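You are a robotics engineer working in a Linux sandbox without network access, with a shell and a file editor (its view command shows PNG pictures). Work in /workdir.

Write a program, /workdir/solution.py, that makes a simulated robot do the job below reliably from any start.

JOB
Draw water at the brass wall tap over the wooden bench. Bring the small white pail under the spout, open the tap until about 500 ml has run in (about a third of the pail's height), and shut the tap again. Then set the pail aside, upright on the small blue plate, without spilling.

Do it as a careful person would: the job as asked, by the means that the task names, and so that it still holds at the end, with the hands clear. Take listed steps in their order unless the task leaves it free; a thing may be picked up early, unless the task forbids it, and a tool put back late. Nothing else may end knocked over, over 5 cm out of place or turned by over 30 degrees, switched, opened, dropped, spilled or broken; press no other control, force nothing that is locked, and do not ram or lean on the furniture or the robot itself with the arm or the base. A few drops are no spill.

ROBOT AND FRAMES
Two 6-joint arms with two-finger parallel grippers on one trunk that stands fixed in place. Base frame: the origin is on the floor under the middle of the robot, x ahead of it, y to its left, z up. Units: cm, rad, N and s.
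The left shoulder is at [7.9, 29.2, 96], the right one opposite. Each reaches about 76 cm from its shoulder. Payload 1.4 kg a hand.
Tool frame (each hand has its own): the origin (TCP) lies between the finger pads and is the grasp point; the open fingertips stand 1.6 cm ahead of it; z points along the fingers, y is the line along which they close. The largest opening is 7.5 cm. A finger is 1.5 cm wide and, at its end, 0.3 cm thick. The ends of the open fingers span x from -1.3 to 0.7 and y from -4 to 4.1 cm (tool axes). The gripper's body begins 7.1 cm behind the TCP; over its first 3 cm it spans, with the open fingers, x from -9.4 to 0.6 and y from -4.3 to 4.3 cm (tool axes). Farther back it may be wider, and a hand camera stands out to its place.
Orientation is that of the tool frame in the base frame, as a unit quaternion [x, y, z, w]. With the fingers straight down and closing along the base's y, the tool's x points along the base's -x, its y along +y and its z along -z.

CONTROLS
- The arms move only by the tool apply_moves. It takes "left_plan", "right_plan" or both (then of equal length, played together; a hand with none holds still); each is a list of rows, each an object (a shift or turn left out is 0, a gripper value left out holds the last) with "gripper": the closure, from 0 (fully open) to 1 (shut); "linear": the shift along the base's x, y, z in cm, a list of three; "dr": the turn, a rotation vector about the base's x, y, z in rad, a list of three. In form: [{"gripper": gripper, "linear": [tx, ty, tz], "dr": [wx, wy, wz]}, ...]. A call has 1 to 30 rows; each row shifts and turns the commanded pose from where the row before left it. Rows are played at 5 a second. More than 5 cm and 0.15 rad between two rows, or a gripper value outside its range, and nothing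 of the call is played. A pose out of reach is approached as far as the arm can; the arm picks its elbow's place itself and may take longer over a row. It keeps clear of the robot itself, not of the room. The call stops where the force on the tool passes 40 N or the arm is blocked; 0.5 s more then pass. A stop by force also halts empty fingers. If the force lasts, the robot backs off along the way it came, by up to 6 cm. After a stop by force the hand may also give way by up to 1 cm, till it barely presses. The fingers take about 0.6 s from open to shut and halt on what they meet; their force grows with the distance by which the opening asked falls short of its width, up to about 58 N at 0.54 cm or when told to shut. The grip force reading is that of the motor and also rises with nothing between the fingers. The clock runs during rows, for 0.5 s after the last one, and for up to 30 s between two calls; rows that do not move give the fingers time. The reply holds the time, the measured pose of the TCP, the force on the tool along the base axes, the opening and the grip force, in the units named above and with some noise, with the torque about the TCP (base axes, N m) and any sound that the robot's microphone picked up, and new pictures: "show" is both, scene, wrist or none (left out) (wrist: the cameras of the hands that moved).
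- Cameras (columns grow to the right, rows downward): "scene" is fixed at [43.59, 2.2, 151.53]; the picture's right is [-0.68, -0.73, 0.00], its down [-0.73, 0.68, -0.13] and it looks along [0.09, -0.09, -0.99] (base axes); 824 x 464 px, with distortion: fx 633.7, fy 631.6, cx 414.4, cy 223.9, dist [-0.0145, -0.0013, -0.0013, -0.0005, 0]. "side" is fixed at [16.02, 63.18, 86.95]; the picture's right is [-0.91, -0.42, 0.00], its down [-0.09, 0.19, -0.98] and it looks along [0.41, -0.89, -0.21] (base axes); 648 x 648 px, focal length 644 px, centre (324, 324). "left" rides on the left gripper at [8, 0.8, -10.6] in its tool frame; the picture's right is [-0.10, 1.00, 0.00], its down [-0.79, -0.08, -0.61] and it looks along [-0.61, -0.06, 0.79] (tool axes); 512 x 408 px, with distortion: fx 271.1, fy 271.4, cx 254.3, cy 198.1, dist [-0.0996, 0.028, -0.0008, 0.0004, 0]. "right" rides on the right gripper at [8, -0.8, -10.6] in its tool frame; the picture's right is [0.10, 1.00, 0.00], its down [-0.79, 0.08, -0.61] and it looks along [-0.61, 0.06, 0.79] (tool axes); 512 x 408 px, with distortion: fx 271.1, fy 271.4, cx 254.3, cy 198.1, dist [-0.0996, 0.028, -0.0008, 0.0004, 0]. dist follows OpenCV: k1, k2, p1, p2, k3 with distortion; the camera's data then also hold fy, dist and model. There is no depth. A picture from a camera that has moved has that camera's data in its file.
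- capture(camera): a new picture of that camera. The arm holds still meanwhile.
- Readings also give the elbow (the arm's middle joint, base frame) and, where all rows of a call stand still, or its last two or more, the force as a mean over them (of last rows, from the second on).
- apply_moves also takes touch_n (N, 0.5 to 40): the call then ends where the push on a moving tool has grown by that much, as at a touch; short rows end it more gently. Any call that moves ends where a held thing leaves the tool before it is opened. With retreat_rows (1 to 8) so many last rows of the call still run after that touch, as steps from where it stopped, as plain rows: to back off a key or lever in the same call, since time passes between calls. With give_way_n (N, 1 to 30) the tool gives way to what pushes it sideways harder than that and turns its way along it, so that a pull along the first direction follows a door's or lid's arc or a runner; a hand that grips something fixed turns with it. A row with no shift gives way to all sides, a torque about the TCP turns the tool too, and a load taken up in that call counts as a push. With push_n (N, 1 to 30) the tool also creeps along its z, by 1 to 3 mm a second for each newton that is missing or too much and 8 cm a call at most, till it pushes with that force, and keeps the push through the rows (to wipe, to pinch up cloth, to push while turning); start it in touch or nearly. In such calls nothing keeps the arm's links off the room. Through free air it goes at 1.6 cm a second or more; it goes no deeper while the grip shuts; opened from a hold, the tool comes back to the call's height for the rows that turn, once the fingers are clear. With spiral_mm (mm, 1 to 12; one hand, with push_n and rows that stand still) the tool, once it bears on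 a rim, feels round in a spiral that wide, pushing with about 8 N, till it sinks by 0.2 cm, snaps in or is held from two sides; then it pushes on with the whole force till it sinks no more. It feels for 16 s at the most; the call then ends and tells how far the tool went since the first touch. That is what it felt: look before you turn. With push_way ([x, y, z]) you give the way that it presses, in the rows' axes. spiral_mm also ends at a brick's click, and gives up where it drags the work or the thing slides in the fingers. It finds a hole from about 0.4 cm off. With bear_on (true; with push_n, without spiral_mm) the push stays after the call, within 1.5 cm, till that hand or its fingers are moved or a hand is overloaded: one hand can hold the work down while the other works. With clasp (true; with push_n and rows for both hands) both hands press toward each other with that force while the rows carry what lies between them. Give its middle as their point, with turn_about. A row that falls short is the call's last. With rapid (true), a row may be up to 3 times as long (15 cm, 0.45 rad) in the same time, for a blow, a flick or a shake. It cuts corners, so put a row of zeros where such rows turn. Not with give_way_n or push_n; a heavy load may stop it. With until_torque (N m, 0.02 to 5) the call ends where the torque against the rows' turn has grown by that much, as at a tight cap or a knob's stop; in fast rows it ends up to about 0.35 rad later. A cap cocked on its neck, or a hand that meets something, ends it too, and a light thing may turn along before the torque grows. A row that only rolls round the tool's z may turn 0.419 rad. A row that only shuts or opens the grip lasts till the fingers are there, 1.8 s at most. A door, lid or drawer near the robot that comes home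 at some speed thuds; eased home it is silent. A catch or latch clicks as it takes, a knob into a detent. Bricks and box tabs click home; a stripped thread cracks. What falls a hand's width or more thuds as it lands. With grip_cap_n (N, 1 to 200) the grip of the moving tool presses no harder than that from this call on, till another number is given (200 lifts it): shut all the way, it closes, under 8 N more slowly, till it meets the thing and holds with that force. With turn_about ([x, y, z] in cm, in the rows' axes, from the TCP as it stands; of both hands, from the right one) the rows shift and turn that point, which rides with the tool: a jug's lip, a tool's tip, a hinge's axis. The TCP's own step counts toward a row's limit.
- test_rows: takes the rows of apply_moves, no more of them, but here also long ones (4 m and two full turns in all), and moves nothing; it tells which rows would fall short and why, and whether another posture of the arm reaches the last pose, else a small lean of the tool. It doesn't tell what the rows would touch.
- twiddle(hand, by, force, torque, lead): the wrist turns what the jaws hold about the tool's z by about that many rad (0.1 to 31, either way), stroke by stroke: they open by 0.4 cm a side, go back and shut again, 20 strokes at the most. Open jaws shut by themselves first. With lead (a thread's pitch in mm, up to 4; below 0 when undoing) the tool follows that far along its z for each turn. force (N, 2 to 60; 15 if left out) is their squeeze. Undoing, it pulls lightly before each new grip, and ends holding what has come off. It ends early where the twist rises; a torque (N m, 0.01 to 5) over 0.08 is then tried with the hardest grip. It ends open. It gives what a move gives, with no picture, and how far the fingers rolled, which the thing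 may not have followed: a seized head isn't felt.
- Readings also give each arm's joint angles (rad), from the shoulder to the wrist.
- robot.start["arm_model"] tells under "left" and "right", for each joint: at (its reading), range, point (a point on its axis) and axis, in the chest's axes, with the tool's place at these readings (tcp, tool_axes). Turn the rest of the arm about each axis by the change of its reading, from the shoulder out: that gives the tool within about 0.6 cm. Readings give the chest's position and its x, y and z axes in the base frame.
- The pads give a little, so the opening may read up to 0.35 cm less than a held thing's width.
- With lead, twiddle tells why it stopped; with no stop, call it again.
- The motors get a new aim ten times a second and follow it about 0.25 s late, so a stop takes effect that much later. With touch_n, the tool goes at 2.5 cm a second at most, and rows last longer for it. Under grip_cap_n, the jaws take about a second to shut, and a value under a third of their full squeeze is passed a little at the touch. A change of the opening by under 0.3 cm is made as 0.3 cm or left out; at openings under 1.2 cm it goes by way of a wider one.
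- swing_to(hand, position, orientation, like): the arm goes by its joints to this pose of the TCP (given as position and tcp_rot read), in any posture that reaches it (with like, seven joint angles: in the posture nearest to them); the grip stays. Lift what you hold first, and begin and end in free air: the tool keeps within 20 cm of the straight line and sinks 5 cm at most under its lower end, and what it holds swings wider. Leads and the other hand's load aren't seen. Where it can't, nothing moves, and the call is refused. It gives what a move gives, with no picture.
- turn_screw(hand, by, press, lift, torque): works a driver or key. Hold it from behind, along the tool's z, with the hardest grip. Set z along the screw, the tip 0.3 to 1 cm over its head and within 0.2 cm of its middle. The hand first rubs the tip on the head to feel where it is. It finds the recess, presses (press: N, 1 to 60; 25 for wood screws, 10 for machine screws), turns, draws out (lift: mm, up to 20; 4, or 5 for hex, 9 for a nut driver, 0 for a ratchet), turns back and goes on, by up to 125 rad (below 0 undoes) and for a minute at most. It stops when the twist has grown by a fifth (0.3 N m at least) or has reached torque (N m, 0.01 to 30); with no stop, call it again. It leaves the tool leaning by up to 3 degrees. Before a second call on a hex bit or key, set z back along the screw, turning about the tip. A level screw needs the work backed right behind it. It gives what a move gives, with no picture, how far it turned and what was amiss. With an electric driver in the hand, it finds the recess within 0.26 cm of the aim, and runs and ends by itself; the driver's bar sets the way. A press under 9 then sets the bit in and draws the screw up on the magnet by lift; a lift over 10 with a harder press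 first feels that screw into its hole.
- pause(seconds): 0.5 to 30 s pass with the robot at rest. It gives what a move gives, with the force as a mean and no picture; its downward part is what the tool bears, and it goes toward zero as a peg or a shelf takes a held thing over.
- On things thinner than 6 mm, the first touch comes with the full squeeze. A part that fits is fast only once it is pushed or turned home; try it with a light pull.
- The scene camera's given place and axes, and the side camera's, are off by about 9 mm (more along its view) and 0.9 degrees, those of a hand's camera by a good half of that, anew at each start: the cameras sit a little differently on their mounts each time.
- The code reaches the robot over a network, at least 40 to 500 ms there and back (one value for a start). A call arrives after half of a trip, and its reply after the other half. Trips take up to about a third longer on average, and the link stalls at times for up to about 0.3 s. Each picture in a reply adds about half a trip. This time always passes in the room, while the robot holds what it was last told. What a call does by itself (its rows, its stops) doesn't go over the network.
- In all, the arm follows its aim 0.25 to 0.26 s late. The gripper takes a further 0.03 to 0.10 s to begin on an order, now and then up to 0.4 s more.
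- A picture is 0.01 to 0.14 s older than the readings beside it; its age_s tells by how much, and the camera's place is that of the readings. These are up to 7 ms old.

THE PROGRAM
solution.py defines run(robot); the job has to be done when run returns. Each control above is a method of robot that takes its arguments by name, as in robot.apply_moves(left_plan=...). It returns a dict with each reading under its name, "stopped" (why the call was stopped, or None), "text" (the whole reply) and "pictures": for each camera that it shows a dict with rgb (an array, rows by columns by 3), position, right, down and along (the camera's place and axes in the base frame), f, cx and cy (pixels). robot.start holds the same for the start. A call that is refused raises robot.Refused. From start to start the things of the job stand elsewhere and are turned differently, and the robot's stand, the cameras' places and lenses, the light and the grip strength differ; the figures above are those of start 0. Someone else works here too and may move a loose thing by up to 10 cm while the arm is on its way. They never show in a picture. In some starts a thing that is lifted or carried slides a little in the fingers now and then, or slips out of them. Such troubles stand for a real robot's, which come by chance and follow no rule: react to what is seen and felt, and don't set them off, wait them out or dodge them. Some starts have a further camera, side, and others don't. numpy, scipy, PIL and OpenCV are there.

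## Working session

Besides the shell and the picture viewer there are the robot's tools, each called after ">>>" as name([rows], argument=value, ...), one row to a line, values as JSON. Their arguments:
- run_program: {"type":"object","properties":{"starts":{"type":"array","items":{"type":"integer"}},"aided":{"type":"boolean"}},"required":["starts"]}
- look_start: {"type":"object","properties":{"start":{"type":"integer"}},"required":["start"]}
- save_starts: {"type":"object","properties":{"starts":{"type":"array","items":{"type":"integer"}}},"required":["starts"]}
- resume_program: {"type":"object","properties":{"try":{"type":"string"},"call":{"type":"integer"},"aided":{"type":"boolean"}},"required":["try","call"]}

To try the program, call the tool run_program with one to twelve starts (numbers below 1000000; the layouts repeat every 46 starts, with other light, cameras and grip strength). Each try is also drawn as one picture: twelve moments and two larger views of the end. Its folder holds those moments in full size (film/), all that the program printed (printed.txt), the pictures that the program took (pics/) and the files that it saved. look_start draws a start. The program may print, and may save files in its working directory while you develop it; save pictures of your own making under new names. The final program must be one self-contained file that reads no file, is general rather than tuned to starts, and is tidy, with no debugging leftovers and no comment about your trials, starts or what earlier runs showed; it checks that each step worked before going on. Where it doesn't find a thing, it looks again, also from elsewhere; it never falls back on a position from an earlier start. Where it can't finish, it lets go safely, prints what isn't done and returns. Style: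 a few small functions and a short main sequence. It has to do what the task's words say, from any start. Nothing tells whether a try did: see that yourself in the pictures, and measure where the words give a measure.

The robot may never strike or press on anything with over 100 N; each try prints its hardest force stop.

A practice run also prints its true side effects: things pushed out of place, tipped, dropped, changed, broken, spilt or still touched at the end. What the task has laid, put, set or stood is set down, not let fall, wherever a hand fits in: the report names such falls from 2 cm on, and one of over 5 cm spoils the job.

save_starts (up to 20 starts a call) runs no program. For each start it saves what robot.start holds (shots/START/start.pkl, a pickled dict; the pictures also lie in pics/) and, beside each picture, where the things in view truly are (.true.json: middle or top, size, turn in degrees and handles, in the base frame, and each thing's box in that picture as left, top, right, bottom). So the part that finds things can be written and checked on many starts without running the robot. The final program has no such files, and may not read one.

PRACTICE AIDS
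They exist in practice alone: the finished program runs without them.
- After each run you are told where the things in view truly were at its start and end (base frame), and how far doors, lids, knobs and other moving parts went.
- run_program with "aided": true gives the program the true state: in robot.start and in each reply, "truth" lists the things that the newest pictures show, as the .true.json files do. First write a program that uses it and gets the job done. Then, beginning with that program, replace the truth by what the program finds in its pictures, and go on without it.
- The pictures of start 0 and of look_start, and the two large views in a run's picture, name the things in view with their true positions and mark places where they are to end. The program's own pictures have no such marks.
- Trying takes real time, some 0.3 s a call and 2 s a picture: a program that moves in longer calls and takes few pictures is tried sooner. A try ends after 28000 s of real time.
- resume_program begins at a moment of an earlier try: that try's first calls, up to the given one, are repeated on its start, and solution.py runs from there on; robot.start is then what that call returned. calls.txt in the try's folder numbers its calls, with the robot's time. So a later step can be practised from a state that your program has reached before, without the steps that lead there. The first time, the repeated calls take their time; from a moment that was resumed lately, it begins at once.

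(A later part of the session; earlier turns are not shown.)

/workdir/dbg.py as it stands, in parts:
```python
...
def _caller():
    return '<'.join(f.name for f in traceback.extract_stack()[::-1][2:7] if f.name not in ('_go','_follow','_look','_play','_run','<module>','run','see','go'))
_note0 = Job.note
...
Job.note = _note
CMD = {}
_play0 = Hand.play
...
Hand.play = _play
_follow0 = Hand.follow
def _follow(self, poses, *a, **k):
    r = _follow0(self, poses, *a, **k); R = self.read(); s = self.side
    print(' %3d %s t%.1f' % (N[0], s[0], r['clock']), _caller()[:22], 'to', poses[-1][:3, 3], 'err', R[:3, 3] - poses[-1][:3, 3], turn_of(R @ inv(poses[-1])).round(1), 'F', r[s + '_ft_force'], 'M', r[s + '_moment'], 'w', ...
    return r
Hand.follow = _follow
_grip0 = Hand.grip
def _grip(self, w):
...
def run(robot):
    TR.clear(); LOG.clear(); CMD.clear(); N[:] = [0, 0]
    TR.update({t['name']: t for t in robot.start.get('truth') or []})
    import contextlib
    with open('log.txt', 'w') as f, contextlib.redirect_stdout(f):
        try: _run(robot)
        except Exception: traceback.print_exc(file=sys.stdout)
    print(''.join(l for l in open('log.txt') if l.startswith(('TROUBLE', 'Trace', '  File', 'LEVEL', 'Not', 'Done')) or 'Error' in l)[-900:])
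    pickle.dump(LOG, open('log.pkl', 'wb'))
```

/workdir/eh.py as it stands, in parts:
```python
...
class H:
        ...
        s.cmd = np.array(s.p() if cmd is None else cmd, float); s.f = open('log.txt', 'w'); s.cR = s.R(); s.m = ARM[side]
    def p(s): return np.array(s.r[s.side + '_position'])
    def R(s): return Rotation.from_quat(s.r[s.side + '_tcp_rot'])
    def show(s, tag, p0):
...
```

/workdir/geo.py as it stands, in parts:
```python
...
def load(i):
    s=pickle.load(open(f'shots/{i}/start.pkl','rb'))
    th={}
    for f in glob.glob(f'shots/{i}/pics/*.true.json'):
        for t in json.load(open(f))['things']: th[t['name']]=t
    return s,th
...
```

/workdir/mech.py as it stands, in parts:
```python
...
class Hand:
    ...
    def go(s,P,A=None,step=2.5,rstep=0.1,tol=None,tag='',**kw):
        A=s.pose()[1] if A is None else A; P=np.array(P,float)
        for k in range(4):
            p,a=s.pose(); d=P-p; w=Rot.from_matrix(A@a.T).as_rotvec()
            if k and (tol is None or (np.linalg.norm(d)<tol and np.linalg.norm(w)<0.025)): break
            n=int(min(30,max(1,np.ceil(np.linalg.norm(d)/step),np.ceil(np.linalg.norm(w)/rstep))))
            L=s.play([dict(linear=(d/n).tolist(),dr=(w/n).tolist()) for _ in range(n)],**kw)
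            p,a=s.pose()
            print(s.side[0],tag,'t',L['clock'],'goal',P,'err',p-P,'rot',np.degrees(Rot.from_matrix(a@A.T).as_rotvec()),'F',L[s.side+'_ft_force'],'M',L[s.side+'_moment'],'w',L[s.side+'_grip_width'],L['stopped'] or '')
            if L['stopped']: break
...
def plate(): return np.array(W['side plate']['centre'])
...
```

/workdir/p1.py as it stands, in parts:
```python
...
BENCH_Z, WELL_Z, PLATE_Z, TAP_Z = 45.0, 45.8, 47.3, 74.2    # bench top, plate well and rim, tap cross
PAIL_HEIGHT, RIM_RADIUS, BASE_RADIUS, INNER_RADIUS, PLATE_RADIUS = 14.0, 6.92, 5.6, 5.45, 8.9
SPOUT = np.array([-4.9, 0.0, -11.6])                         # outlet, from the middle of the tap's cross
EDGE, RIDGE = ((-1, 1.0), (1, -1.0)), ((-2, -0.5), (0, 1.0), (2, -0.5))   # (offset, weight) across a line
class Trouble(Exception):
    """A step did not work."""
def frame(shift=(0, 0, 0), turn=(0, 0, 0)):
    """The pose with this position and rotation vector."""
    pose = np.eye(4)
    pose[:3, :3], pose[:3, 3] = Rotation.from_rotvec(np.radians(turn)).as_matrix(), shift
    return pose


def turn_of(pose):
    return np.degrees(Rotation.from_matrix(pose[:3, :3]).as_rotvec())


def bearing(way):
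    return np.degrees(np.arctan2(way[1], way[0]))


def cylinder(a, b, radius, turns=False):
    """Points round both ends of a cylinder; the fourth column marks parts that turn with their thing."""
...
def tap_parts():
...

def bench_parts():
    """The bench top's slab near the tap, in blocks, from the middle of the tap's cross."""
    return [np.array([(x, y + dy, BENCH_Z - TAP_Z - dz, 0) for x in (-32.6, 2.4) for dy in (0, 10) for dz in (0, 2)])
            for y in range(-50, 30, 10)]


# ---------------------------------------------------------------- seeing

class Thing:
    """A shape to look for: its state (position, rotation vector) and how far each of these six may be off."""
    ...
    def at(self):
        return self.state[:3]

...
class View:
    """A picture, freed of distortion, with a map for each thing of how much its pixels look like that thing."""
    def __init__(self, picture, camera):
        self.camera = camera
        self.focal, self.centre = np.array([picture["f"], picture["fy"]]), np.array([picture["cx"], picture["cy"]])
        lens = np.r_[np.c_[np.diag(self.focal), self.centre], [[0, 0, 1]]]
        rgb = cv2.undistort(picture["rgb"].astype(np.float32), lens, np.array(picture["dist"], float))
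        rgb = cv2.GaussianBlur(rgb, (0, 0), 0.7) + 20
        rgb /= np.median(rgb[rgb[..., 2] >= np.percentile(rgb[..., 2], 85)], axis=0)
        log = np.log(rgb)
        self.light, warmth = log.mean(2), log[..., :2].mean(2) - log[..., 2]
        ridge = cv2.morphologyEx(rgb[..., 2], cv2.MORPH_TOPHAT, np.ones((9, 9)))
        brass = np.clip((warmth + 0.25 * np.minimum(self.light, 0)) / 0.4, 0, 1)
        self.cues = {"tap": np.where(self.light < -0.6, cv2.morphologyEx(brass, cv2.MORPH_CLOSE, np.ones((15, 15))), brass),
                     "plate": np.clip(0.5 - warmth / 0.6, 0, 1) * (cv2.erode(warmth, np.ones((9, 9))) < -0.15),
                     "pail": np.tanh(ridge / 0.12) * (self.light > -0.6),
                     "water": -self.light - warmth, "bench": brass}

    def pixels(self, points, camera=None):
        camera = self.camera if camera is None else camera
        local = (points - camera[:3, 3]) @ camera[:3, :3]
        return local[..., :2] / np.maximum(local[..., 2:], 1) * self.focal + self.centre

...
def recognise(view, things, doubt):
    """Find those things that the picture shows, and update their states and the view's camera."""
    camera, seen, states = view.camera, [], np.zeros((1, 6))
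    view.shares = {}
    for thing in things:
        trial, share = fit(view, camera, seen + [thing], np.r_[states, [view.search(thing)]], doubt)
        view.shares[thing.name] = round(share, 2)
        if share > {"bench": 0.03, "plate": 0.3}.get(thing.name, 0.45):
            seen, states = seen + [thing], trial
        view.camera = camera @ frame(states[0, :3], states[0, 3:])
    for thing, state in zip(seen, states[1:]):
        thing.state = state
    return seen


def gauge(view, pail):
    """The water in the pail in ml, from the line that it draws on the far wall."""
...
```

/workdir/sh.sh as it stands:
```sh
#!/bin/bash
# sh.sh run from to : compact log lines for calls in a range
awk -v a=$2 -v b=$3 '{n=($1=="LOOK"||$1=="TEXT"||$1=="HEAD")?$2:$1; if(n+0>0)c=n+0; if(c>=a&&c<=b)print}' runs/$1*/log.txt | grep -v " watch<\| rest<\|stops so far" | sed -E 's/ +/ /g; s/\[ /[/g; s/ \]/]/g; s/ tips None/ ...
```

View /workdir/start0/pics/000_side.png

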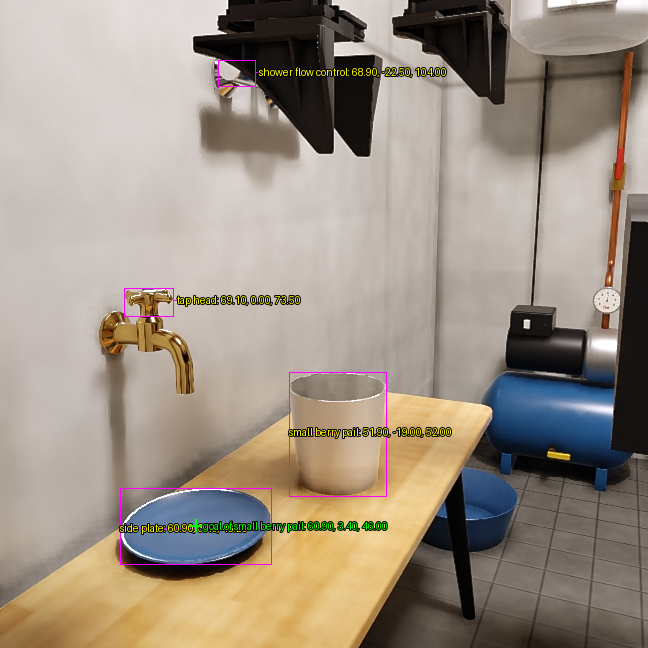

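View /workdir/start0/pics/000_scene.png

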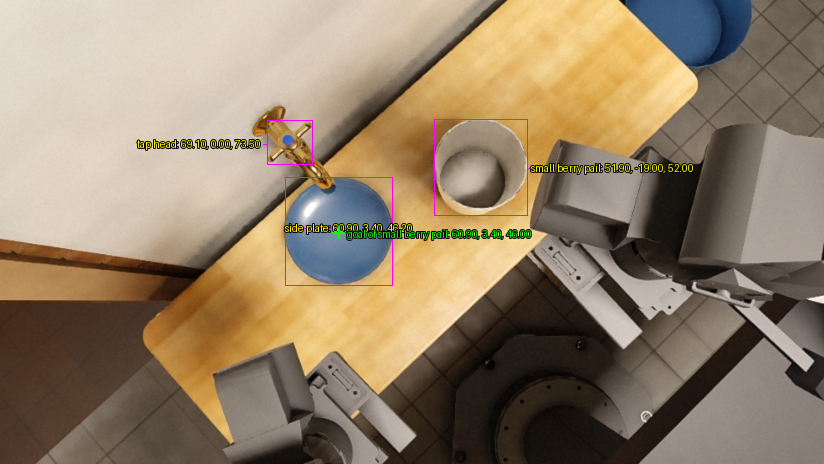

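```bash
cd /workdir && for r in 015_start3 015_start4 016_start2 016_start3 016_start4 017_start2; do echo "== $r"; awk '/ w [0-9.]+ el /{for(i=1;i<=NF;i++) if($i=="w") w=$(i+1); s=$2; if (w<2.5 && (w-l[s]>0.06 || l[s]-w>0.06)) printf "%s%s %s %s w%.2f | ", $1,$2,$3,$4,w; l[s]=w} /TEXT/{if($0~/slid|slip|left the/) print "\n"$0}' runs/$r/log.txt | cut -c1-900; echo; done; cat reach.py; cat kin.py | head -40
```

```text
== 015_start3

== 015_start4

== 016_start2
24r t45.8 hold<take<fetch w1.03 | 62l t127.7 hold<take<fetch w0.81 | 95r t192.9 draw<fill w1.03 | 119r t240.0 draw<fill w1.00 | 

== 016_start3
14r t31.0 hold<take<fetch w1.01 | 18r t40.7 hold<take<fetch w0.92 | 41l t93.8 hold<take<fetch w0.84 | 50l t109.8 hold<take<fetch w0.76 | 86r t188.1 draw<fill w1.01 | 89r t199.8 draw<fill w1.15 | 91r t202.7 draw<fill w1.04 | 110r t241.9 draw<fill w1.01 | 113r t253.5 draw<fill w1.15 | 115r t256.6 draw<fill w1.02 | 144l t320.7 hold<take<fetch w1.12 | 145l t322.7 hold<take<fetch w0.99 | 147l t327.2 hold<take<fetch w0.80 | 168l t377.1 hold<take<fetch w0.99 | 193l t434.0 hold<take<fetch w0.90 | 194l t435.9 hold<take<fetch w0.78 | 196l t440.6 hold<take<fetch w0.71 | 217l t490.9 hold<take<fetch w1.06 | 218l t493.0 hold<take<fetch w0.99 | 220l t497.1 hold<take<fetch w0.81 | 223l t505.3 hold<take<fetch w0.71 | 244l t550.7 hold<take<fetch w0.92 | 267l t604.3 hold<take<fetch w0.91 | 268l t606.7 hold<take<fetch w0.78 | 290l t658.0 hold<take<fetch w0.73 | 292l t663.2 hold<take<fetch w0.66 | 

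== 016_start4
12r t25.1 hold<take<fetch w0.80 | 13r t26.6 hold<take<fetch w0.72 | 25r t50.8 carry<fetch w0.56 | 45l t90.6 hold<take<fetch w0.80 | 132l t258.6 hold<take<fetch w0.64 | 159l t318.9 hold<take<fetch w0.84 | 187l t374.6 hold<fill w0.76 | 198r t394.9 draw<fill w1.00 | 201r t405.7 draw<fill w1.12 | 203r t408.1 draw<fill w1.00 | 223r t443.6 draw<fill w1.00 | 226r t454.5 draw<fill w1.12 | 228r t456.8 draw<fill w1.00 | 241l t479.4 hold<fill w0.72 | 275l t542.6 hold<take<fetch w0.76 | 276l t544.1 hold<take<fetch w0.68 | 

== 017_start2
12r t25.3 hold<take<fetch w1.08 | 39l t81.3 hold<take<fetch w1.05 | 79r t155.6 draw<fill w1.00 | 103r t203.0 draw<fill w1.00 | 114l t228.1 hold<fill w0.84 | 135l t272.2 hold<take<fetch w0.92 | 147l t297.4 carry<serve w0.70 | 148l t300.0 carry<serve w0.59 | 170l t346.2 hold<take<fetch w0.78 | 

import pickle,numpy as np
from p1 import *
import kin
M=pickle.load(open('shots/0/start.pkl','rb'))['arm_model']
def aim(position, heading, tilt): return frame(position, (0, 0, heading)) @ frame(turn=(0, 180 - tilt, 0))
def bearing(w): return np.degrees(np.arctan2(w[1],w[0]))
PINCH=frame((2, 6.2, -3.2), (-5.7, 0, 0)) @ aim((0,0,0), 0, 53)
def elbow(T,side='left'):
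    q,e=kin.ik(M[side],T[:3,3],T[:3,:3],[0.5,1.6,0,1.2,-0.6,1.57,0.1] if side=='left' else [-0.5,1.6,0,1.2,-0.6,1.57,-0.1]); return q[3] if e<0.05 else -e
def pose(S,e,d,lean,floor,dh=13,clear=1.5):
    u=np.array([np.cos(np.radians(e)),np.sin(np.radians(e))]); place=S+d*u
    s=np.radians(abs(lean)); z=floor+clear+14*np.cos(s)+5.6*np.sin(s)
    h=bearing(place-[7.9,29.2])+dh
    return frame((*place,z),lean*np.cross((0,0,1),(*-u,0)))@frame(turn=(0,0,h))
if __name__=='__main__':
  for S in ([64.2,0],):
    S=np.array(S)
    for floor in (47.3,):
      for e in (160,140,120,100):
        for dh in (0,13,25,35):
          o=f'e{e} dh{dh:2d}: '
          for d,lean in ((9,25),(7,25),(5,25),(5,16),(5,0),(3.7,0),(3.7,-18)):
              o+=f' d{d} l{lean}: {elbow(pose(S,e,d,lean,floor,dh)@PINCH):5.2f}'
          print(o)
import numpy as np,pickle
from scipy.spatial.transform import Rotation as Rot
from scipy.optimize import least_squares
def fk(m,q,full=False):
    R=np.eye(3);t=np.zeros(3);pts=[]
    for a,p,q0,qi in zip(m['axis'],m['point'],m['at'],q):
        a=np.array(a);p=np.array(p); pts.append(R@p+t+[0,0,96])
        Rj=Rot.from_rotvec(a*(qi-q0)).as_matrix()
        t=R@(p-Rj@p)+t; R=R@Rj
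    P=R@np.array(m['tcp'])+t+[0,0,96]; A=R@np.array(m['tool_axes']).T
    return (P,A,pts) if full else (P,A)
def tool(heading,tilt,roll=0):
    base=np.diag([-1.,1,-1])
    return (Rot.from_euler('z',heading,degrees=True)*Rot.from_euler('y',-tilt,degrees=True)).as_matrix()@base@Rot.from_euler('z',roll,degrees=True).as_matrix()
def ik(m,P,A,q0=None):
    idx=[0,1,3,4,5,6]; rg=np.array(m['range'])[idx]
    q=np.array(m['at'] if q0 is None else q0,float)
    def f(x):
        q[idx]=x; p,a=fk(m,q); return np.r_[p-P,30*Rot.from_matrix(a@A.T).as_rotvec()]
    r=least_squares(f,np.clip(q[idx],rg[:,0]+1e-3,rg[:,1]-1e-3),bounds=(rg[:,0],rg[:,1]))
    q[idx]=r.x; return q,np.linalg.norm(r.fun)
if __name__=='__main__':
    s=pickle.load(open('shots/0/start.pkl','rb')); M=s['arm_model']
    np.set_printoptions(precision=2,suppress=True,linewidth=150)
    m=M['right']
    for e in (0.035,0.2,0.4,0.6,0.8,1.0):
        q=np.array(m['at']);q[3]=e; P,A,pts=fk(m,q,True); print(e,np.linalg.norm(pts[4]-pts[1]))
    for side in('right','left'):
      for T in [(69.1,5),(69.1,0),(64.1,5),(64.1,-5),(59.1,5),(59.1,-5)]:
        for tilt in (45,60,70,80,90):
            o=f'{side} {T} tilt {tilt}: '
            for h in ((0,15,30,45,60) if side=='right' else (-45,-30,-15,0,15,30)):
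                P=np.array([T[0]-3*np.cos(np.radians(h)),T[1]-3*np.sin(np.radians(h)),74.4])
                q,e=ik(M[side],P,tool(h,tilt)); o+=f' h{h}: {"%.2f"%q[3] if e<0.05 else "X%.1f"%e}'
            print(o)awk: fatal: cannot open file `runs/015_start3/log.txt' for reading: No such file or directory
awk: fatal: cannot open file `runs/015_start4/log.txt' for reading: No such file or directory
```

```bash
cd /workdir && ./sh.sh 016_start4 1 40 230 | head -70
```

```text
LOOK 3 right t5.4 survey<_run_code {'tap': 0.97, 'plate': 1.0, 'pail': 0.79} fix [0.4 -0.59 1.46] [-0.8 -1.66 -2.96]
 head 0.2 (true 0.0) plate [58.03 7.21] true [58.5, 7.9, 46.2] pail [59.3 -21.17 52.03] lean 0.6 true [58.1, -20.8, 52.0] 0
 5 r grip 6 -> 6.0 0.1
 6 r t14.5 take<fetch to [58.53 -27.99 65.47] err [-0.36 0.48 0.64] [-0.4 -0.4 0.8] F [-4.5, -0.2, 2.8] M [-0.04, -0.02, 0.02] w 6.0 el 1.557
LOOK 7 right t15.4 take<fetch {'tap': 0.13, 'plate': 0.0, 'pail': 0.83} fix [-0.36 -0.71 0.74] [0.99 -0.64 -3.12] tips [-0.79 -0.47 0.08]
 pail [56.71 -21.39 52.12] lean 0.8 true [58.1, -20.8, 52.0] 0
 8 r t18.0 take<fetch to [56.35 -28. 61.69] err [0.44 -0.15 0.02] [0.2 -0.1 -1.2] F [-3.7, 0.4, 4.1] M [-0.01, 0.03, -0.05] w 6.0 el 1.567
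LOOK 9 right t19.0 take<fetch {'tap': 0.16, 'plate': 0.0, 'pail': 0.89} fix [-0.36 -0.74 0.91] [0.39 -0.34 -3.08] tips [-0.79 -0.45 0.05]
 pail [57.09 -21.14 52.08] lean 0.6 true [58.1, -20.8, 52.0] 0
 10 r t22.4 take<fetch to [60.88 -27.01 55.13] err [-0.08 -0.33 -0.13] [-0.2 0.3 0.6] F [-3.3, -0.8, 5.3] M [-0.04, 0.1, 0.01] w 6.0 el 1.396
 11 r grip 0 -> 0.8 49.6
 12 r t25.1 hold<take<fetch to [61.21 -27.31 56.68] err [-1.1 -0.08 -1.38] [-0.1 1.3 -0.] F [2.9, 0.1, -8.5] M [-0.12, 0.05, -0.01] w 0.8 el 1.449
 13 r t26.6 hold<take<fetch to [61.21 -27.31 56.68] err [-0.54 0.03 -0.55] [0.1 0.7 0.] F [-0.2, 0.4, -2.2] M [-0.09, 0.16, -0.04] w 0.72 el 1.45
 14 r t27.9 hold<take<fetch to [61.21 -27.31 56.68] err [-0.49 -0.06 -0.44] [-0. 0.9 -0.] F [-0.6, -1.1, -3.1] M [-0.05, 0.08, 0.05] w 0.68 el 1.449
 15 r t29.2 hold<take<fetch to [61.21 -27.31 56.68] err [0. -0.01 0.01] [0. 0.2 0.1] F [-2.8, -0.3, -1.2] M [-0.05, -0.07, 0.01] w 0.68 el 1.442
LOOK 17 left t34.3 hold<take<fetch {'tap': 0.75, 'plate': 0.0, 'pail': 0.68} fix [1.19 -0.93 1.15] [-3.36 -3.56 -0.24]
 head 0.6 (true 0.0) pail [60.63 -20.94 52.57] lean 3.3 true [60.0, -20.7, 52.9] 3
 18 r t36.8 hold<take<fetch to [57.94 -27.25 58.] err [0.28 -0.08 0.08] [0.3 -0.1 0.3] F [1.6, -0.2, -3.0] M [-0.04, 0.11, 0.0] w 0.64 el 1.641
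LOOK 20 left t39.0 hold<take<fetch {'tap': 0.77, 'plate': 0.0, 'pail': 0.7} fix [1.34 -1.13 0.95] [-3.36 -3.37 0.02]
 head 0.8 (true 0.0) pail [58.28 -21.42 53.2] lean 3.8 true [57.2, -21.0, 53.9] 3
 21 r t41.2 hold<take<fetch to [57.39 -26.91 58.58] err [0.35 -0.03 0.29] [0. -1.1 0.1] F [3.5, -0.5, -5.7] M [-0.03, -0.02, 0.05] w 0.64 el 1.663
LOOK 23 left t43.2 hold<take<fetch {'tap': 0.77, 'plate': 0.0, 'pail': 0.68} fix [1.2 -1.15 0.83] [-3.23 -3.62 -0.06]
 head 1.1 (true 0.0) pail [57.59 -21.1 53.82] lean 1.4 true [56.6, -20.7, 54.5] 2
 25 r t50.8 carry<fetch to [53.22 -23.9 58.57] err [-0.16 -0.25 -0.05] [-0.1 0.6 -0.8] F [1.1, 0.3, -4.9] M [-0.06, 0.06, -0.02] w 0.56 el 1.843
 26 r t53.5 carry<fetch to [49.52 -18.52 58.57] err [0.09 0.06 0.23] [0.1 -0.1 0.4] F [0.6, 0.6, -4.7] M [-0.03, -0.04, -0.04] w 0.56 el 1.951
 27 r t56.0 carry<fetch to [47.41 -11.85 59.19] err [0.07 -0.01 0.06] [0.2 -0.1 0.2] F [1.4, -0.1, -4.2] M [-0.05, 0.03, 0.05] w 0.56 el 1.957
LOOK 29 left t59.8 fetch {'tap': 0.67, 'plate': 0.98, 'pail': 0.76} fix [1.39 -1.06 1.67] [-3.36 -3.42 -0.44]
 head 1.1 (true 0.0) plate [58.75 7.84] true [58.5, 7.9, 46.2] pail [44.09 -7.62 54.54] lean 2.7 true [43.2, -7.1, 54.7] 3
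 30 r t63.4 set_down<fetch to [47.39 -11.8 55.55] err [0.76 0.36 1.05] [0.1 -1.7 0.2] F [-2.4, 0.2, 2.8] M [-0.03, -0.09, -0.01] w 0.56 el 1.841
LOOK 32 left t65.6 set_down<fetch {'tap': 0.68, 'plate': 0.98, 'pail': 0.71} fix [1.87 -1.83 1.87] [-3.44 -3.14 0.69]
 head 1.1 (true 0.0) plate [59.1 7.58] true [58.5, 7.9, 46.2] pail [45.31 -7.48 52.07] lean 1.7 true [43.8, -6.4, 52.1] 1
 33 r grip 4 -> 3.96 0.1
 34 r t70.1 let_go<set_down<fetch to [44.66 -14.17 64.62] err [-0.32 0.05 -0.75] [0.4 0.7 -0.3] F [-0.3, 1.6, -3.6] M [-0.02, 0.03, -0.08] w 3.96 el 2.208
 35 r grip 7.5 -> 7.48 0.1
 38 l grip 6 -> 6.0 0.0
 39 l t79.3 take<fetch to [46.63 0.1 64.33] err [-0.12 0.17 0.22] [1. -0. -0.] F [-4.0, 3.0, 3.7] M [0.02, 0.01, -0.07] w 6.0 el 1.576
LOOK 40 left t80.2 take<fetch {'tap': 0.22, 'plate': 0.47, 'pail': 0.94} fix [1.77 -1.04 1.92] [-2.73 -3.88 0.62] tips [-0.01 -0.19 0.21]
 plate [59.51 8.05] true [58.5, 7.9, 46.2] pail [45.12 -6.56 52.54] lean 0.9 true [43.9, -6.5, 52.0] 0
```

```bash
cd /workdir && cp p2.py p2_old.py && cp p1.py p1_old.py && python3 - <<'EOF'
import re
s=open('p1.py').read()
a=s.index('def bench_parts'); b=s.index('# ---------------------------------------------------------------- seeing')
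s=s[:a]+s[b:]
s=s.replace('"water": -self.light - warmth, "bench": brass}','"water": -self.light - warmth}')
s=s.replace('{"bench": 0.03, "plate": 0.3}.get(thing.name, 0.45)','(0.3 if thing.name == "plate" else 0.45)')
open('p1.py','w').write(s)
EOF
cat > p2.py <<'EOF'


def find_fingertips(view, width):
    """How far the fingertips appear from where they belong, for a view placed in the tool frame; None if unclear."""
    expected = np.array([[0.7, side * (width / 2 + 0.15), 1.6] for side in (-1, 1)])
    rays = []
    for u, v in view.pixels(expected).round().astype(int) - 28:
        dark = view.light[v:v + 60, u:u + 56] < -0.6
        labels = cv2.connectedComponents(dark.astype(np.uint8))[1]
        rows, columns = np.nonzero(dark & np.isin(labels, labels[-1]))
        if len(rows) < 30 or rows.min() == 0 or np.sum(rows < rows.min() + 10) > 110:
            return None
        tip = np.array([u + columns[rows <= rows.min() + 1].mean(), v + rows.min()])
        rays.append(view.camera[:3, :3] @ np.r_[(tip - view.centre) / view.focal, 1])
    depths, miss = np.linalg.lstsq(np.c_[-rays[0], rays[1]], expected[1] - expected[0], rcond=None)[:2]
    shift = view.camera[:3, 3] + depths @ rays / 2 - expected.mean(0)
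    return shift if norm(shift) < 2 and miss < 0.3 ** 2 else None


# ---------------------------------------------------------------- moving

def aim(position, heading, tilt):
    """A tool pose with the fingers swung up from straight down by tilt, toward heading."""
    return frame(position, (0, 0, heading)) @ frame(turn=(0, 180 - tilt, 0))


def change(start, end):
    """The shift and turn, about the base's axes, from one pose to another."""
    return np.r_[end[:3, 3] - start[:3, 3], turn_of(end @ inv(start))]


def changed(pose, by):
    return frame(pose[:3, 3] + by[:3], by[3:]) @ frame(turn=turn_of(pose))


def size(by):
    """The size of a change in cm, with three degrees counted as one."""
    return max(norm(by[:3]), norm(by[3:]) / 3)


class Hand:
    """One arm. fix is the true tool pose, and load the held pail's pose, each within the tool pose as read."""

    def __init__(self, job, side):
        self.job, self.side, self.sign = job, side, 1 if side == "left" else -1
        self.shoulder = np.array([7.9, 29.2 * self.sign])
        self.fix, self.load, self.tips, self.command = np.eye(4), None, [], self.read()

    @property
    def width(self):
        return self.job.readings[self.side + "_grip_width"]

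    def read(self):
        turn = Rotation.from_quat(self.job.readings[self.side + "_tcp_rot"]).as_rotvec()
        return frame(self.job.readings[self.side + "_position"], np.degrees(turn))

    def play(self, rows, **options):
        return self.job.note(self.job.robot.apply_moves(**{self.side + "_plan": rows}, **options))

    def grip(self, width):
        self.play([{"gripper": 1 - width / 7.5}])

    def follow(self, poses, pace=1.0, start=None):
        """Move the command as from start (else the pose as read) through these poses, easing in and out."""
        start = self.read() if start is None else start
        way = np.array([change(start, pose) for pose in [start, *poses]])
        legs = np.diff(way, axis=0)
        effort = np.r_[0, np.cumsum(np.maximum(norm(legs[:, :3], axis=1) / 2.8, norm(legs[:, 3:], axis=1) / 5))]
        count = int(min(effort[-1] / pace + 2.5, 30))
        eased = min(effort[-1], 30) * (1 - np.cos(np.linspace(0, np.pi, count + 1))) / 2
        way = np.transpose([np.interp(eased, effort, column) for column in way.T])
        turns = Rotation.from_rotvec(np.radians(way[:, 3:]))
        rows = zip(np.diff(way[:, :3], axis=0).tolist(), (turns[1:] * turns[:-1].inv()).as_rotvec().tolist())
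        stopped = self.play([{"linear": shift, "dr": turn} for shift, turn in rows])["stopped"]
        self.command = self.read() if stopped else changed(self.command, way[-1])
        return stopped

    def go(self, *poses, point=None, pace=1.0, within=1.5):
        """Take a point of the hand through these true poses, make up for the arm's lag, and tell what is left."""
        poses = [pose @ inv(self.fix if point is None else point) for pose in poses]
        for _ in range(3):
            stopped = self.follow(poses, pace)
            if stopped:
                raise Trouble(f"the {self.side} arm stopped: {stopped}")
            poses, miss = poses[-1:], size(change(self.read(), poses[-1]))
            if miss < within:
                break
        return miss

    def bring(self, pose, stride):
        """Take the held pail to a pose in strides short enough for the soft arm; back off if it is held up."""
        start = self.read() @ self.load
        way = change(start, pose)
        for share in np.linspace(0, 1, 2 + int(size(way) / stride))[1:]:
            command = self.command
            if self.go(changed(start, share * way), point=self.load, pace=0.35, within=0.6) > 1.2:
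                self.follow([command], 0.35, self.command)
                return False
        return True

    def heading(self, place):
        """The way to face a place from which the arm is neither stretched nor cramped."""
        way = place[:2] - self.shoulder
        return bearing(way) + self.sign * np.clip(1.5 * (norm(way) - 46), -30, 13)

    def watch(self, place, distance, aside=0):
        """Put the camera so far back from and above a place that it shows clear of the fingers."""
        way = place[:2] - self.shoulder
        back = norm(way) - np.clip(norm(way) - distance, 16, 42)
        above = max(distance, back)
        pose = frame(place, (0, 0, bearing(way) + aside)) @ aim((-back, 0, above), 0, 66 - bearing((back, above)))
        pose = pose @ frame((-8, 0, 10.6))
        if size(change(self.read() @ self.fix, pose)) > 3:
            self.go(pose, within=2.5)

    def rest(self):
        self.go(aim((30, 30 * self.sign, 88), 0, 10), within=3)

    def let_go(self):
        """Take the strain off the arm, open the fingers and draw them back and up."""
        if self.load is not None:
            self.follow([self.read()], 0.2, self.command)
        self.load = None
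        self.grip(4)
        self.go(frame((0, 0, 4)) @ self.read() @ self.fix @ frame((0, 0, -6)), pace=0.5)
        self.grip(7.5)


# ---------------------------------------------------------------- the job

STANDING, CARRIED = (9, 9, 1, 5, 5, 0.01), (2, 2, 1.5, 6, 6, 0.01)     # doubts about the pail's state
WANTED, OPENING = 500, 32                                              # water in ml; turn of the tap


class Job:
    def __init__(self, robot):
        self.robot, self.readings = robot, robot.start
        self.left, self.right = Hand(self, "left"), Hand(self, "right")
        ring = lambda radius: [cylinder((0, 0, 0), (0, 0, 0), radius, True)]
        self.tap = Thing("tap", tap_parts(), EDGE, (64, 0, TAP_Z, 0, 0, 0), (15, 20, 0.01, 0.01, 0.01, 1))
        self.plate = Thing("plate", ring(PLATE_RADIUS), EDGE, (48, 0, PLATE_Z, 0, 0, 0), (22, 42, 0.01, 0.01, 0.01, 0.01))
        self.pail = Thing("pail", ring(RIM_RADIUS), RIDGE, (48, -5, BENCH_Z + PAIL_HEIGHT, 0, 0, 0), (22, 42, 0.4, 1, 1, 0.01))
        self.volume, self.flow, self.stoop = 0.0, 25.0, 0.0

    def note(self, reply):
        """Keep a reply's readings, and follow the pail in the hand that holds it."""
        self.readings = reply
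        for hand in (self.left, self.right):
            if hand.load is not None:
                pose = hand.read() @ hand.load
                self.pail.state, self.pail.doubt = np.r_[pose[:3, 3], turn_of(pose)], np.array(CARRIED)
        return reply

    def other(self, hand):
        return self.left if hand is self.right else self.right

    def look(self, hand):
        """Take a picture with this hand's camera and learn from it where the things and the hand are."""
        picture = hand.play([{"linear": [0, 0, 0]}], show="wrist")["pictures"][hand.side]
        axes = Rotation.from_matrix(np.transpose([picture["right"], picture["down"], picture["along"]]))
        mount = inv(hand.read()) @ frame(picture["position"], np.degrees(axes.as_rotvec()))
        view = View(picture, mount)
        shift = find_fingertips(view, hand.width) if 3 < hand.width < 7 else None
        view.shift = shift
        hand.tips += [] if shift is None else [shift]
        mount = frame(-np.median(hand.tips or [np.zeros(3)], axis=0)) @ mount
        view.camera = hand.read() @ hand.fix @ mount
        view.seen = recognise(view, [self.tap, self.plate, self.pail], [1.0] * 3 + [2.5] * 3)
        hand.fix = inv(hand.read()) @ view.camera @ inv(mount)
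        for thing in view.seen:
            thing.doubt[:2] = np.minimum(thing.doubt[:2], 0.01 if thing is self.tap else 9)
        holder = self.other(hand)
        if holder.load is not None:
            holder.load = inv(holder.read()) @ frame(self.pail.at, self.pail.state[3:])
        return view

    def see(self, hand, *things):
        """Get these things into one picture, from other places too if need be."""
        for distance, aside in ((27, 0), (30, 20), (30, -20), (40, 0)):
            hand.watch(np.mean([thing.at for thing in things], axis=0), distance, aside)
            view = self.look(hand)
            if set(things) <= set(view.seen):
                return view
        raise Trouble(" and ".join(thing.name for thing in things) + " not found")

    def survey(self):
        self.left.rest()
        seen = set()
        for place in ((50, -10, 55), (55, 5, 60), (42, -25, 52), (42, 10, 50)):
            self.right.watch(np.array(place), 38)
            seen.update(self.look(self.right).seen)
            if len(seen) == 3:
                return
        raise Trouble("tap, plate and pail were not all found")

    def spout(self):
        return (self.tap.at + SPOUT)[:2]

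    def before_spout(self, distance):
        return self.spout() + distance * np.array([-0.76, 0.65])

    def standing(self, hand, place, lean=0, margin=0):
        """The pail's pose with its mouth over a place, leant toward the spout, and its base just touching."""
        way = self.spout() - place
        pose = (frame((*place, 0), lean * np.cross((0, 0, 1), (*way, 0)) / norm(way))
                @ frame(turn=(0, 0, hand.heading(place) + 0.6 * hand.sign * max(lean, 0))))
        base = cylinder((0, 0, -PAIL_HEIGHT), (0, 0, -PAIL_HEIGHT), BASE_RADIUS, True) @ pose.T
        floor = np.interp(norm(base[:, :2] - self.plate.at[:2], axis=1),
                          np.array([6.1, 8.6, PLATE_RADIUS, 9]) + margin * np.array([-1, -1, 1, 3]),
                          (WELL_Z, PLATE_Z, PLATE_Z, BENCH_Z))
        pose[2, 3] = np.max(floor - base[:, 2])
        return pose

    def carried(self, hand, place):
        """The pail's pose when carried at a place: low, and where room is short ducking under the spout."""
        gap = norm(place - self.spout())
        for lean in range(0, 21, 2):
            pose = self.standing(hand, place, lean, np.clip(gap / 7, 1, 2))
            room = TAP_Z + SPOUT[2] + RIM_RADIUS * np.sin(np.radians(lean)) - pose[2, 3]
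            if room > np.interp(gap, (3.5, 5, 8.2, 13), (1, 2.7, 2.7, 1)):
                break
        return frame((0, 0, np.interp(gap, (9, 13), (np.clip(0.35 * room, 0.9, 1.3) - self.stoop, 1.7)))) @ pose

    def hold(self, hand, goal):
        """Bring the pail to a pose, and correct it till the other hand's camera shows it there."""
        for _ in range(4):
            near = norm(self.pail.at[:2] - self.spout()) < 25
            if not hand.bring(goal(), 1.5 if self.volume else 3):
                self.stoop = min(self.stoop + 0.5, 1.5)
            view = self.see(self.other(hand), self.pail, *[self.tap] * int(near))
            if size(change(hand.read() @ hand.load, goal())) < 1:
                return view
        raise Trouble("the pail did not get to its place")

    def carry(self, hand, place):
        """Carry the pail to a place on a spiral round the spout, in legs that shorten toward it."""
        start, end = (complex(*(point - self.spout())) for point in (self.pail.at[:2], place))
        spiral = np.log(end / start)
        for share in np.linspace(0, 1, 2 + int(abs(spiral) / 0.27))[1:]:
            step = start * np.exp(share * spiral)
            self.hold(hand, lambda: self.carried(hand, self.spout() + (step.real, step.imag)))

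    def pinch(self, hand, shift, tilt):
        """A tool pose near the place where this hand pinches the pail's wall."""
        pail = frame(self.pail.at, self.pail.state[3:]) @ frame(turn=(0, 0, hand.heading(self.pail.at)))
        return pail @ frame((2, 6.2 * hand.sign, -3.2), (-5.7 * hand.sign, 0, 0)) @ aim(shift, 0, tilt)

    def take(self, hand):
        """Come down to the pail, following it with the hand's camera, pinch its wall and lift."""
        self.other(hand).rest()
        hand.grip(6)
        for height in (11, 6.5, 6.5, 6.5):
            before = self.pail.at.copy()
            hand.go(self.pinch(hand, (-4, 0, height), 36), within=1)
            if self.pail not in self.look(hand).seen:
                raise Trouble("the pail is not where it was")
            if height < 7 and norm(self.pail.at - before) < 1.5:
                break
        hand.go(self.pinch(hand, (-2, 0, 4.5), 48), self.pinch(hand, (0, 0, 0), 53), pace=0.6, within=1.2)
        hand.grip(0)
        if not 0.3 < hand.width < 1.6:
            raise Trouble("the fingers missed the pail's rim")
        hand.load = inv(hand.read()) @ frame(self.pail.at, self.pail.state[3:]) @ frame(turn=(0, 0, hand.heading(self.pail.at)))
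        hand.command, place = hand.read(), self.pail.at[:2].copy()
        self.hold(hand, lambda: self.carried(hand, place))

    def set_down(self, hand, place):
        """Lower the pail till it stands at a place close below it, and let go."""
        for _ in range(3):
            hand.follow([frame((0, 0, -1.5)) @ self.standing(hand, place) @ inv(hand.load)], pace=0.15)
            with suppress(Trouble):
                self.see(self.other(hand), self.pail)
            if self.pail.at[2] < self.standing(hand, place)[2, 3] + 0.8:
                break
        hand.let_go()
        hand.rest()
        self.pail.state[3:], self.pail.doubt = 0, np.array(STANDING)

    def free_spot(self):
        """The place on the bench nearest to the pail where either hand can pinch it."""
        x, y = np.meshgrid(self.tap.at[0] + np.arange(-25, -5), np.arange(-35, 25))
        spots = np.c_[x.ravel(), y.ravel()]
        away = lambda place: norm(spots - place[:2], axis=1)
        lack = np.max([away(self.left.shoulder) - 52, away(self.right.shoulder) - 56,
                       18.5 - away(self.plate.at), 16 - away(self.spout()), 0 * x.ravel()], axis=0)
        return spots[np.argmin(30 * lack + away(self.pail.at))]

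    def fetch(self):
        """Get the pail into the left hand; the right hand first passes it over if it stands too far off."""
        if norm(self.pail.at[:2] - self.left.shoulder) > 57 and norm(self.pail.at[:2] - self.spout()) > 8:
            self.take(self.right)
            self.carry(self.right, self.free_spot())
            self.set_down(self.right, self.pail.at[:2])
        self.take(self.left)

    def draw(self, seconds):
        """Take the tap's front rod, let the water run for so long and shut the tap; tell how long it ran."""
        hand = self.right
        hand.grip(4.5)
        for back, above in ((11, 1), (7, 0.5)):
            hand.go(aim(self.tap.at + (-back, 0, above), 0, 72), within=0.8)
            if self.tap not in self.look(hand).seen:
                raise Trouble("the tap was not seen between the fingers")
        hand.go(aim(self.tap.at + (-3.4, 0, 0.2), 0, 72), pace=0.4, within=0.3)
        hand.grip(0)
        if not 0.6 < hand.width < 1.4:
            raise Trouble("the fingers missed the tap")
        axis = (hand.read() @ inv(hand.read() @ hand.fix) @ frame(self.tap.at))[:3, 3]
        swing = lambda angle: frame(axis, (0, 0, angle)) @ frame(-axis) @ shut
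        shut, began = hand.read(), self.readings["clock"]
        ran = lambda: self.readings["clock"] - began
        try:
            hand.follow([swing(angle) for angle in np.linspace(0, OPENING, 5)[1:]])
            hand.play([{"linear": [0, 0, 0]}], show="wrist")  # DEBUG
            while seconds - ran() > 0.5 and self.left.width > 0.1:
                self.note(self.robot.pause(seconds=float(np.clip(seconds - ran() - 0.3, 0.5, 2))))
            seconds = ran()
        finally:
            hand.follow([swing(angle) for angle in np.linspace(OPENING, 0, 5)[1:]] + [frame((0, 1.2, 0)) @ swing(-6)])
        hand.follow([shut])
        hand.let_go()
        return seconds

    def fill(self):
        """Hold the pail under the spout, leant clear of the right hand, and draw in goes, measuring after each."""
        hand = self.left
        if norm(self.pail.at[:2] - self.spout()) > 10:
            self.carry(hand, self.before_spout(10))
        self.carry(hand, self.before_spout(3.5))
        under = lambda: frame((0, 0, 1.6)) @ self.standing(hand, self.before_spout(3.2), -18, 1)
        self.hold(hand, under)
        while self.volume < 0.9 * WANTED:
            seconds = self.draw(min(WANTED - self.volume, 280) / self.flow)
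            view = self.see(self.right, self.pail, self.tap)
            print("LEVEL", seconds, self.volume + seconds * self.flow, gauge(view, self.pail), view.water)  # DEBUG
            self.volume += seconds * self.flow
            if self.volume < 0.9 * WANTED:
                self.hold(hand, under)
        self.hold(hand, lambda: self.carried(hand, self.before_spout(3.5)))

    def serve(self):
        hand = self.left
        if norm(self.plate.at[:2] - self.spout()) > 10 > norm(self.pail.at[:2] - self.spout()):
            self.carry(hand, self.before_spout(10))
        self.carry(hand, self.plate.at[:2])
        self.hold(hand, lambda: frame((0, 0, 1.2)) @ self.standing(hand, self.plate.at[:2]))
        self.set_down(hand, self.plate.at[:2])
        view = self.see(self.right, self.pail, self.plate)
        print("LEVEL", gauge(view, self.pail), view.water)  # DEBUG
        view = self.see(self.left, self.pail)
        print("LEVEL", gauge(view, self.pail), view.water)  # DEBUG

    def clear(self):
        """Stand the pail where it is, and take both hands away."""
        for hand in (self.right, self.left):
            if hand.load is None and hand.width < 7:
                hand.let_go()
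        for hand in (self.right, self.left):
            if hand.load is not None:
                with suppress(Trouble):
                    self.see(self.other(hand), self.pail)
                self.set_down(hand, self.pail.at[:2])


def run(robot):
    job = Job(robot)
    for _ in range(1):
        try:
            job.clear()
            job.survey()
            job.fetch()
            if job.volume < 450:
                job.fill()
            job.serve()
            return
        except Trouble as trouble:
            print("TROUBLE", trouble)
EOF
python3 - <<'EOF'
s=open('/workdir/dbg.py').read()
a=s.index('CMD = {}'); b=s.index('_grip0 = Hand.grip')
s=s[:a]+'''_follow0 = Hand.follow
def _follow(self, poses, *a, **k):
    st = _follow0(self, poses, *a, **k); R = self.read(); s = self.side; r = self.job.readings
    print(' %3d %s t%.1f' % (N[0], s[0], r['clock']), _caller()[:22], 'to', poses[-1][:3, 3], 'err', R[:3, 3] - poses[-1][:3, 3], turn_of(R @ inv(poses[-1])).round(1), 'F', r[s + '_ft_force'], 'w', self.width, 'el', r[s + '_joint angles'][3], 'lag', change(R, self.command).round(1))
    return st
Hand.follow = _follow
'''+s[b:]
s=s.replace("LOG.clear(); CMD.clear();","LOG.clear();").replace("'see','go')","'see','go','bring','<lambda>')")
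open('/workdir/dbg.py','w').write(s)
EOF
python3 -c "
import pickle; L=pickle.load(open('/workdir/L.pkl','rb')); print(type(L), len(L)); print(L[0] if not isinstance(L,dict) else list(L.items())[:2])"
```

```text
<class 'list'> 41
(0, array([ 51.9, -19. ]), array([60.9,  3.4]), array([69.1,  0. ]))
```

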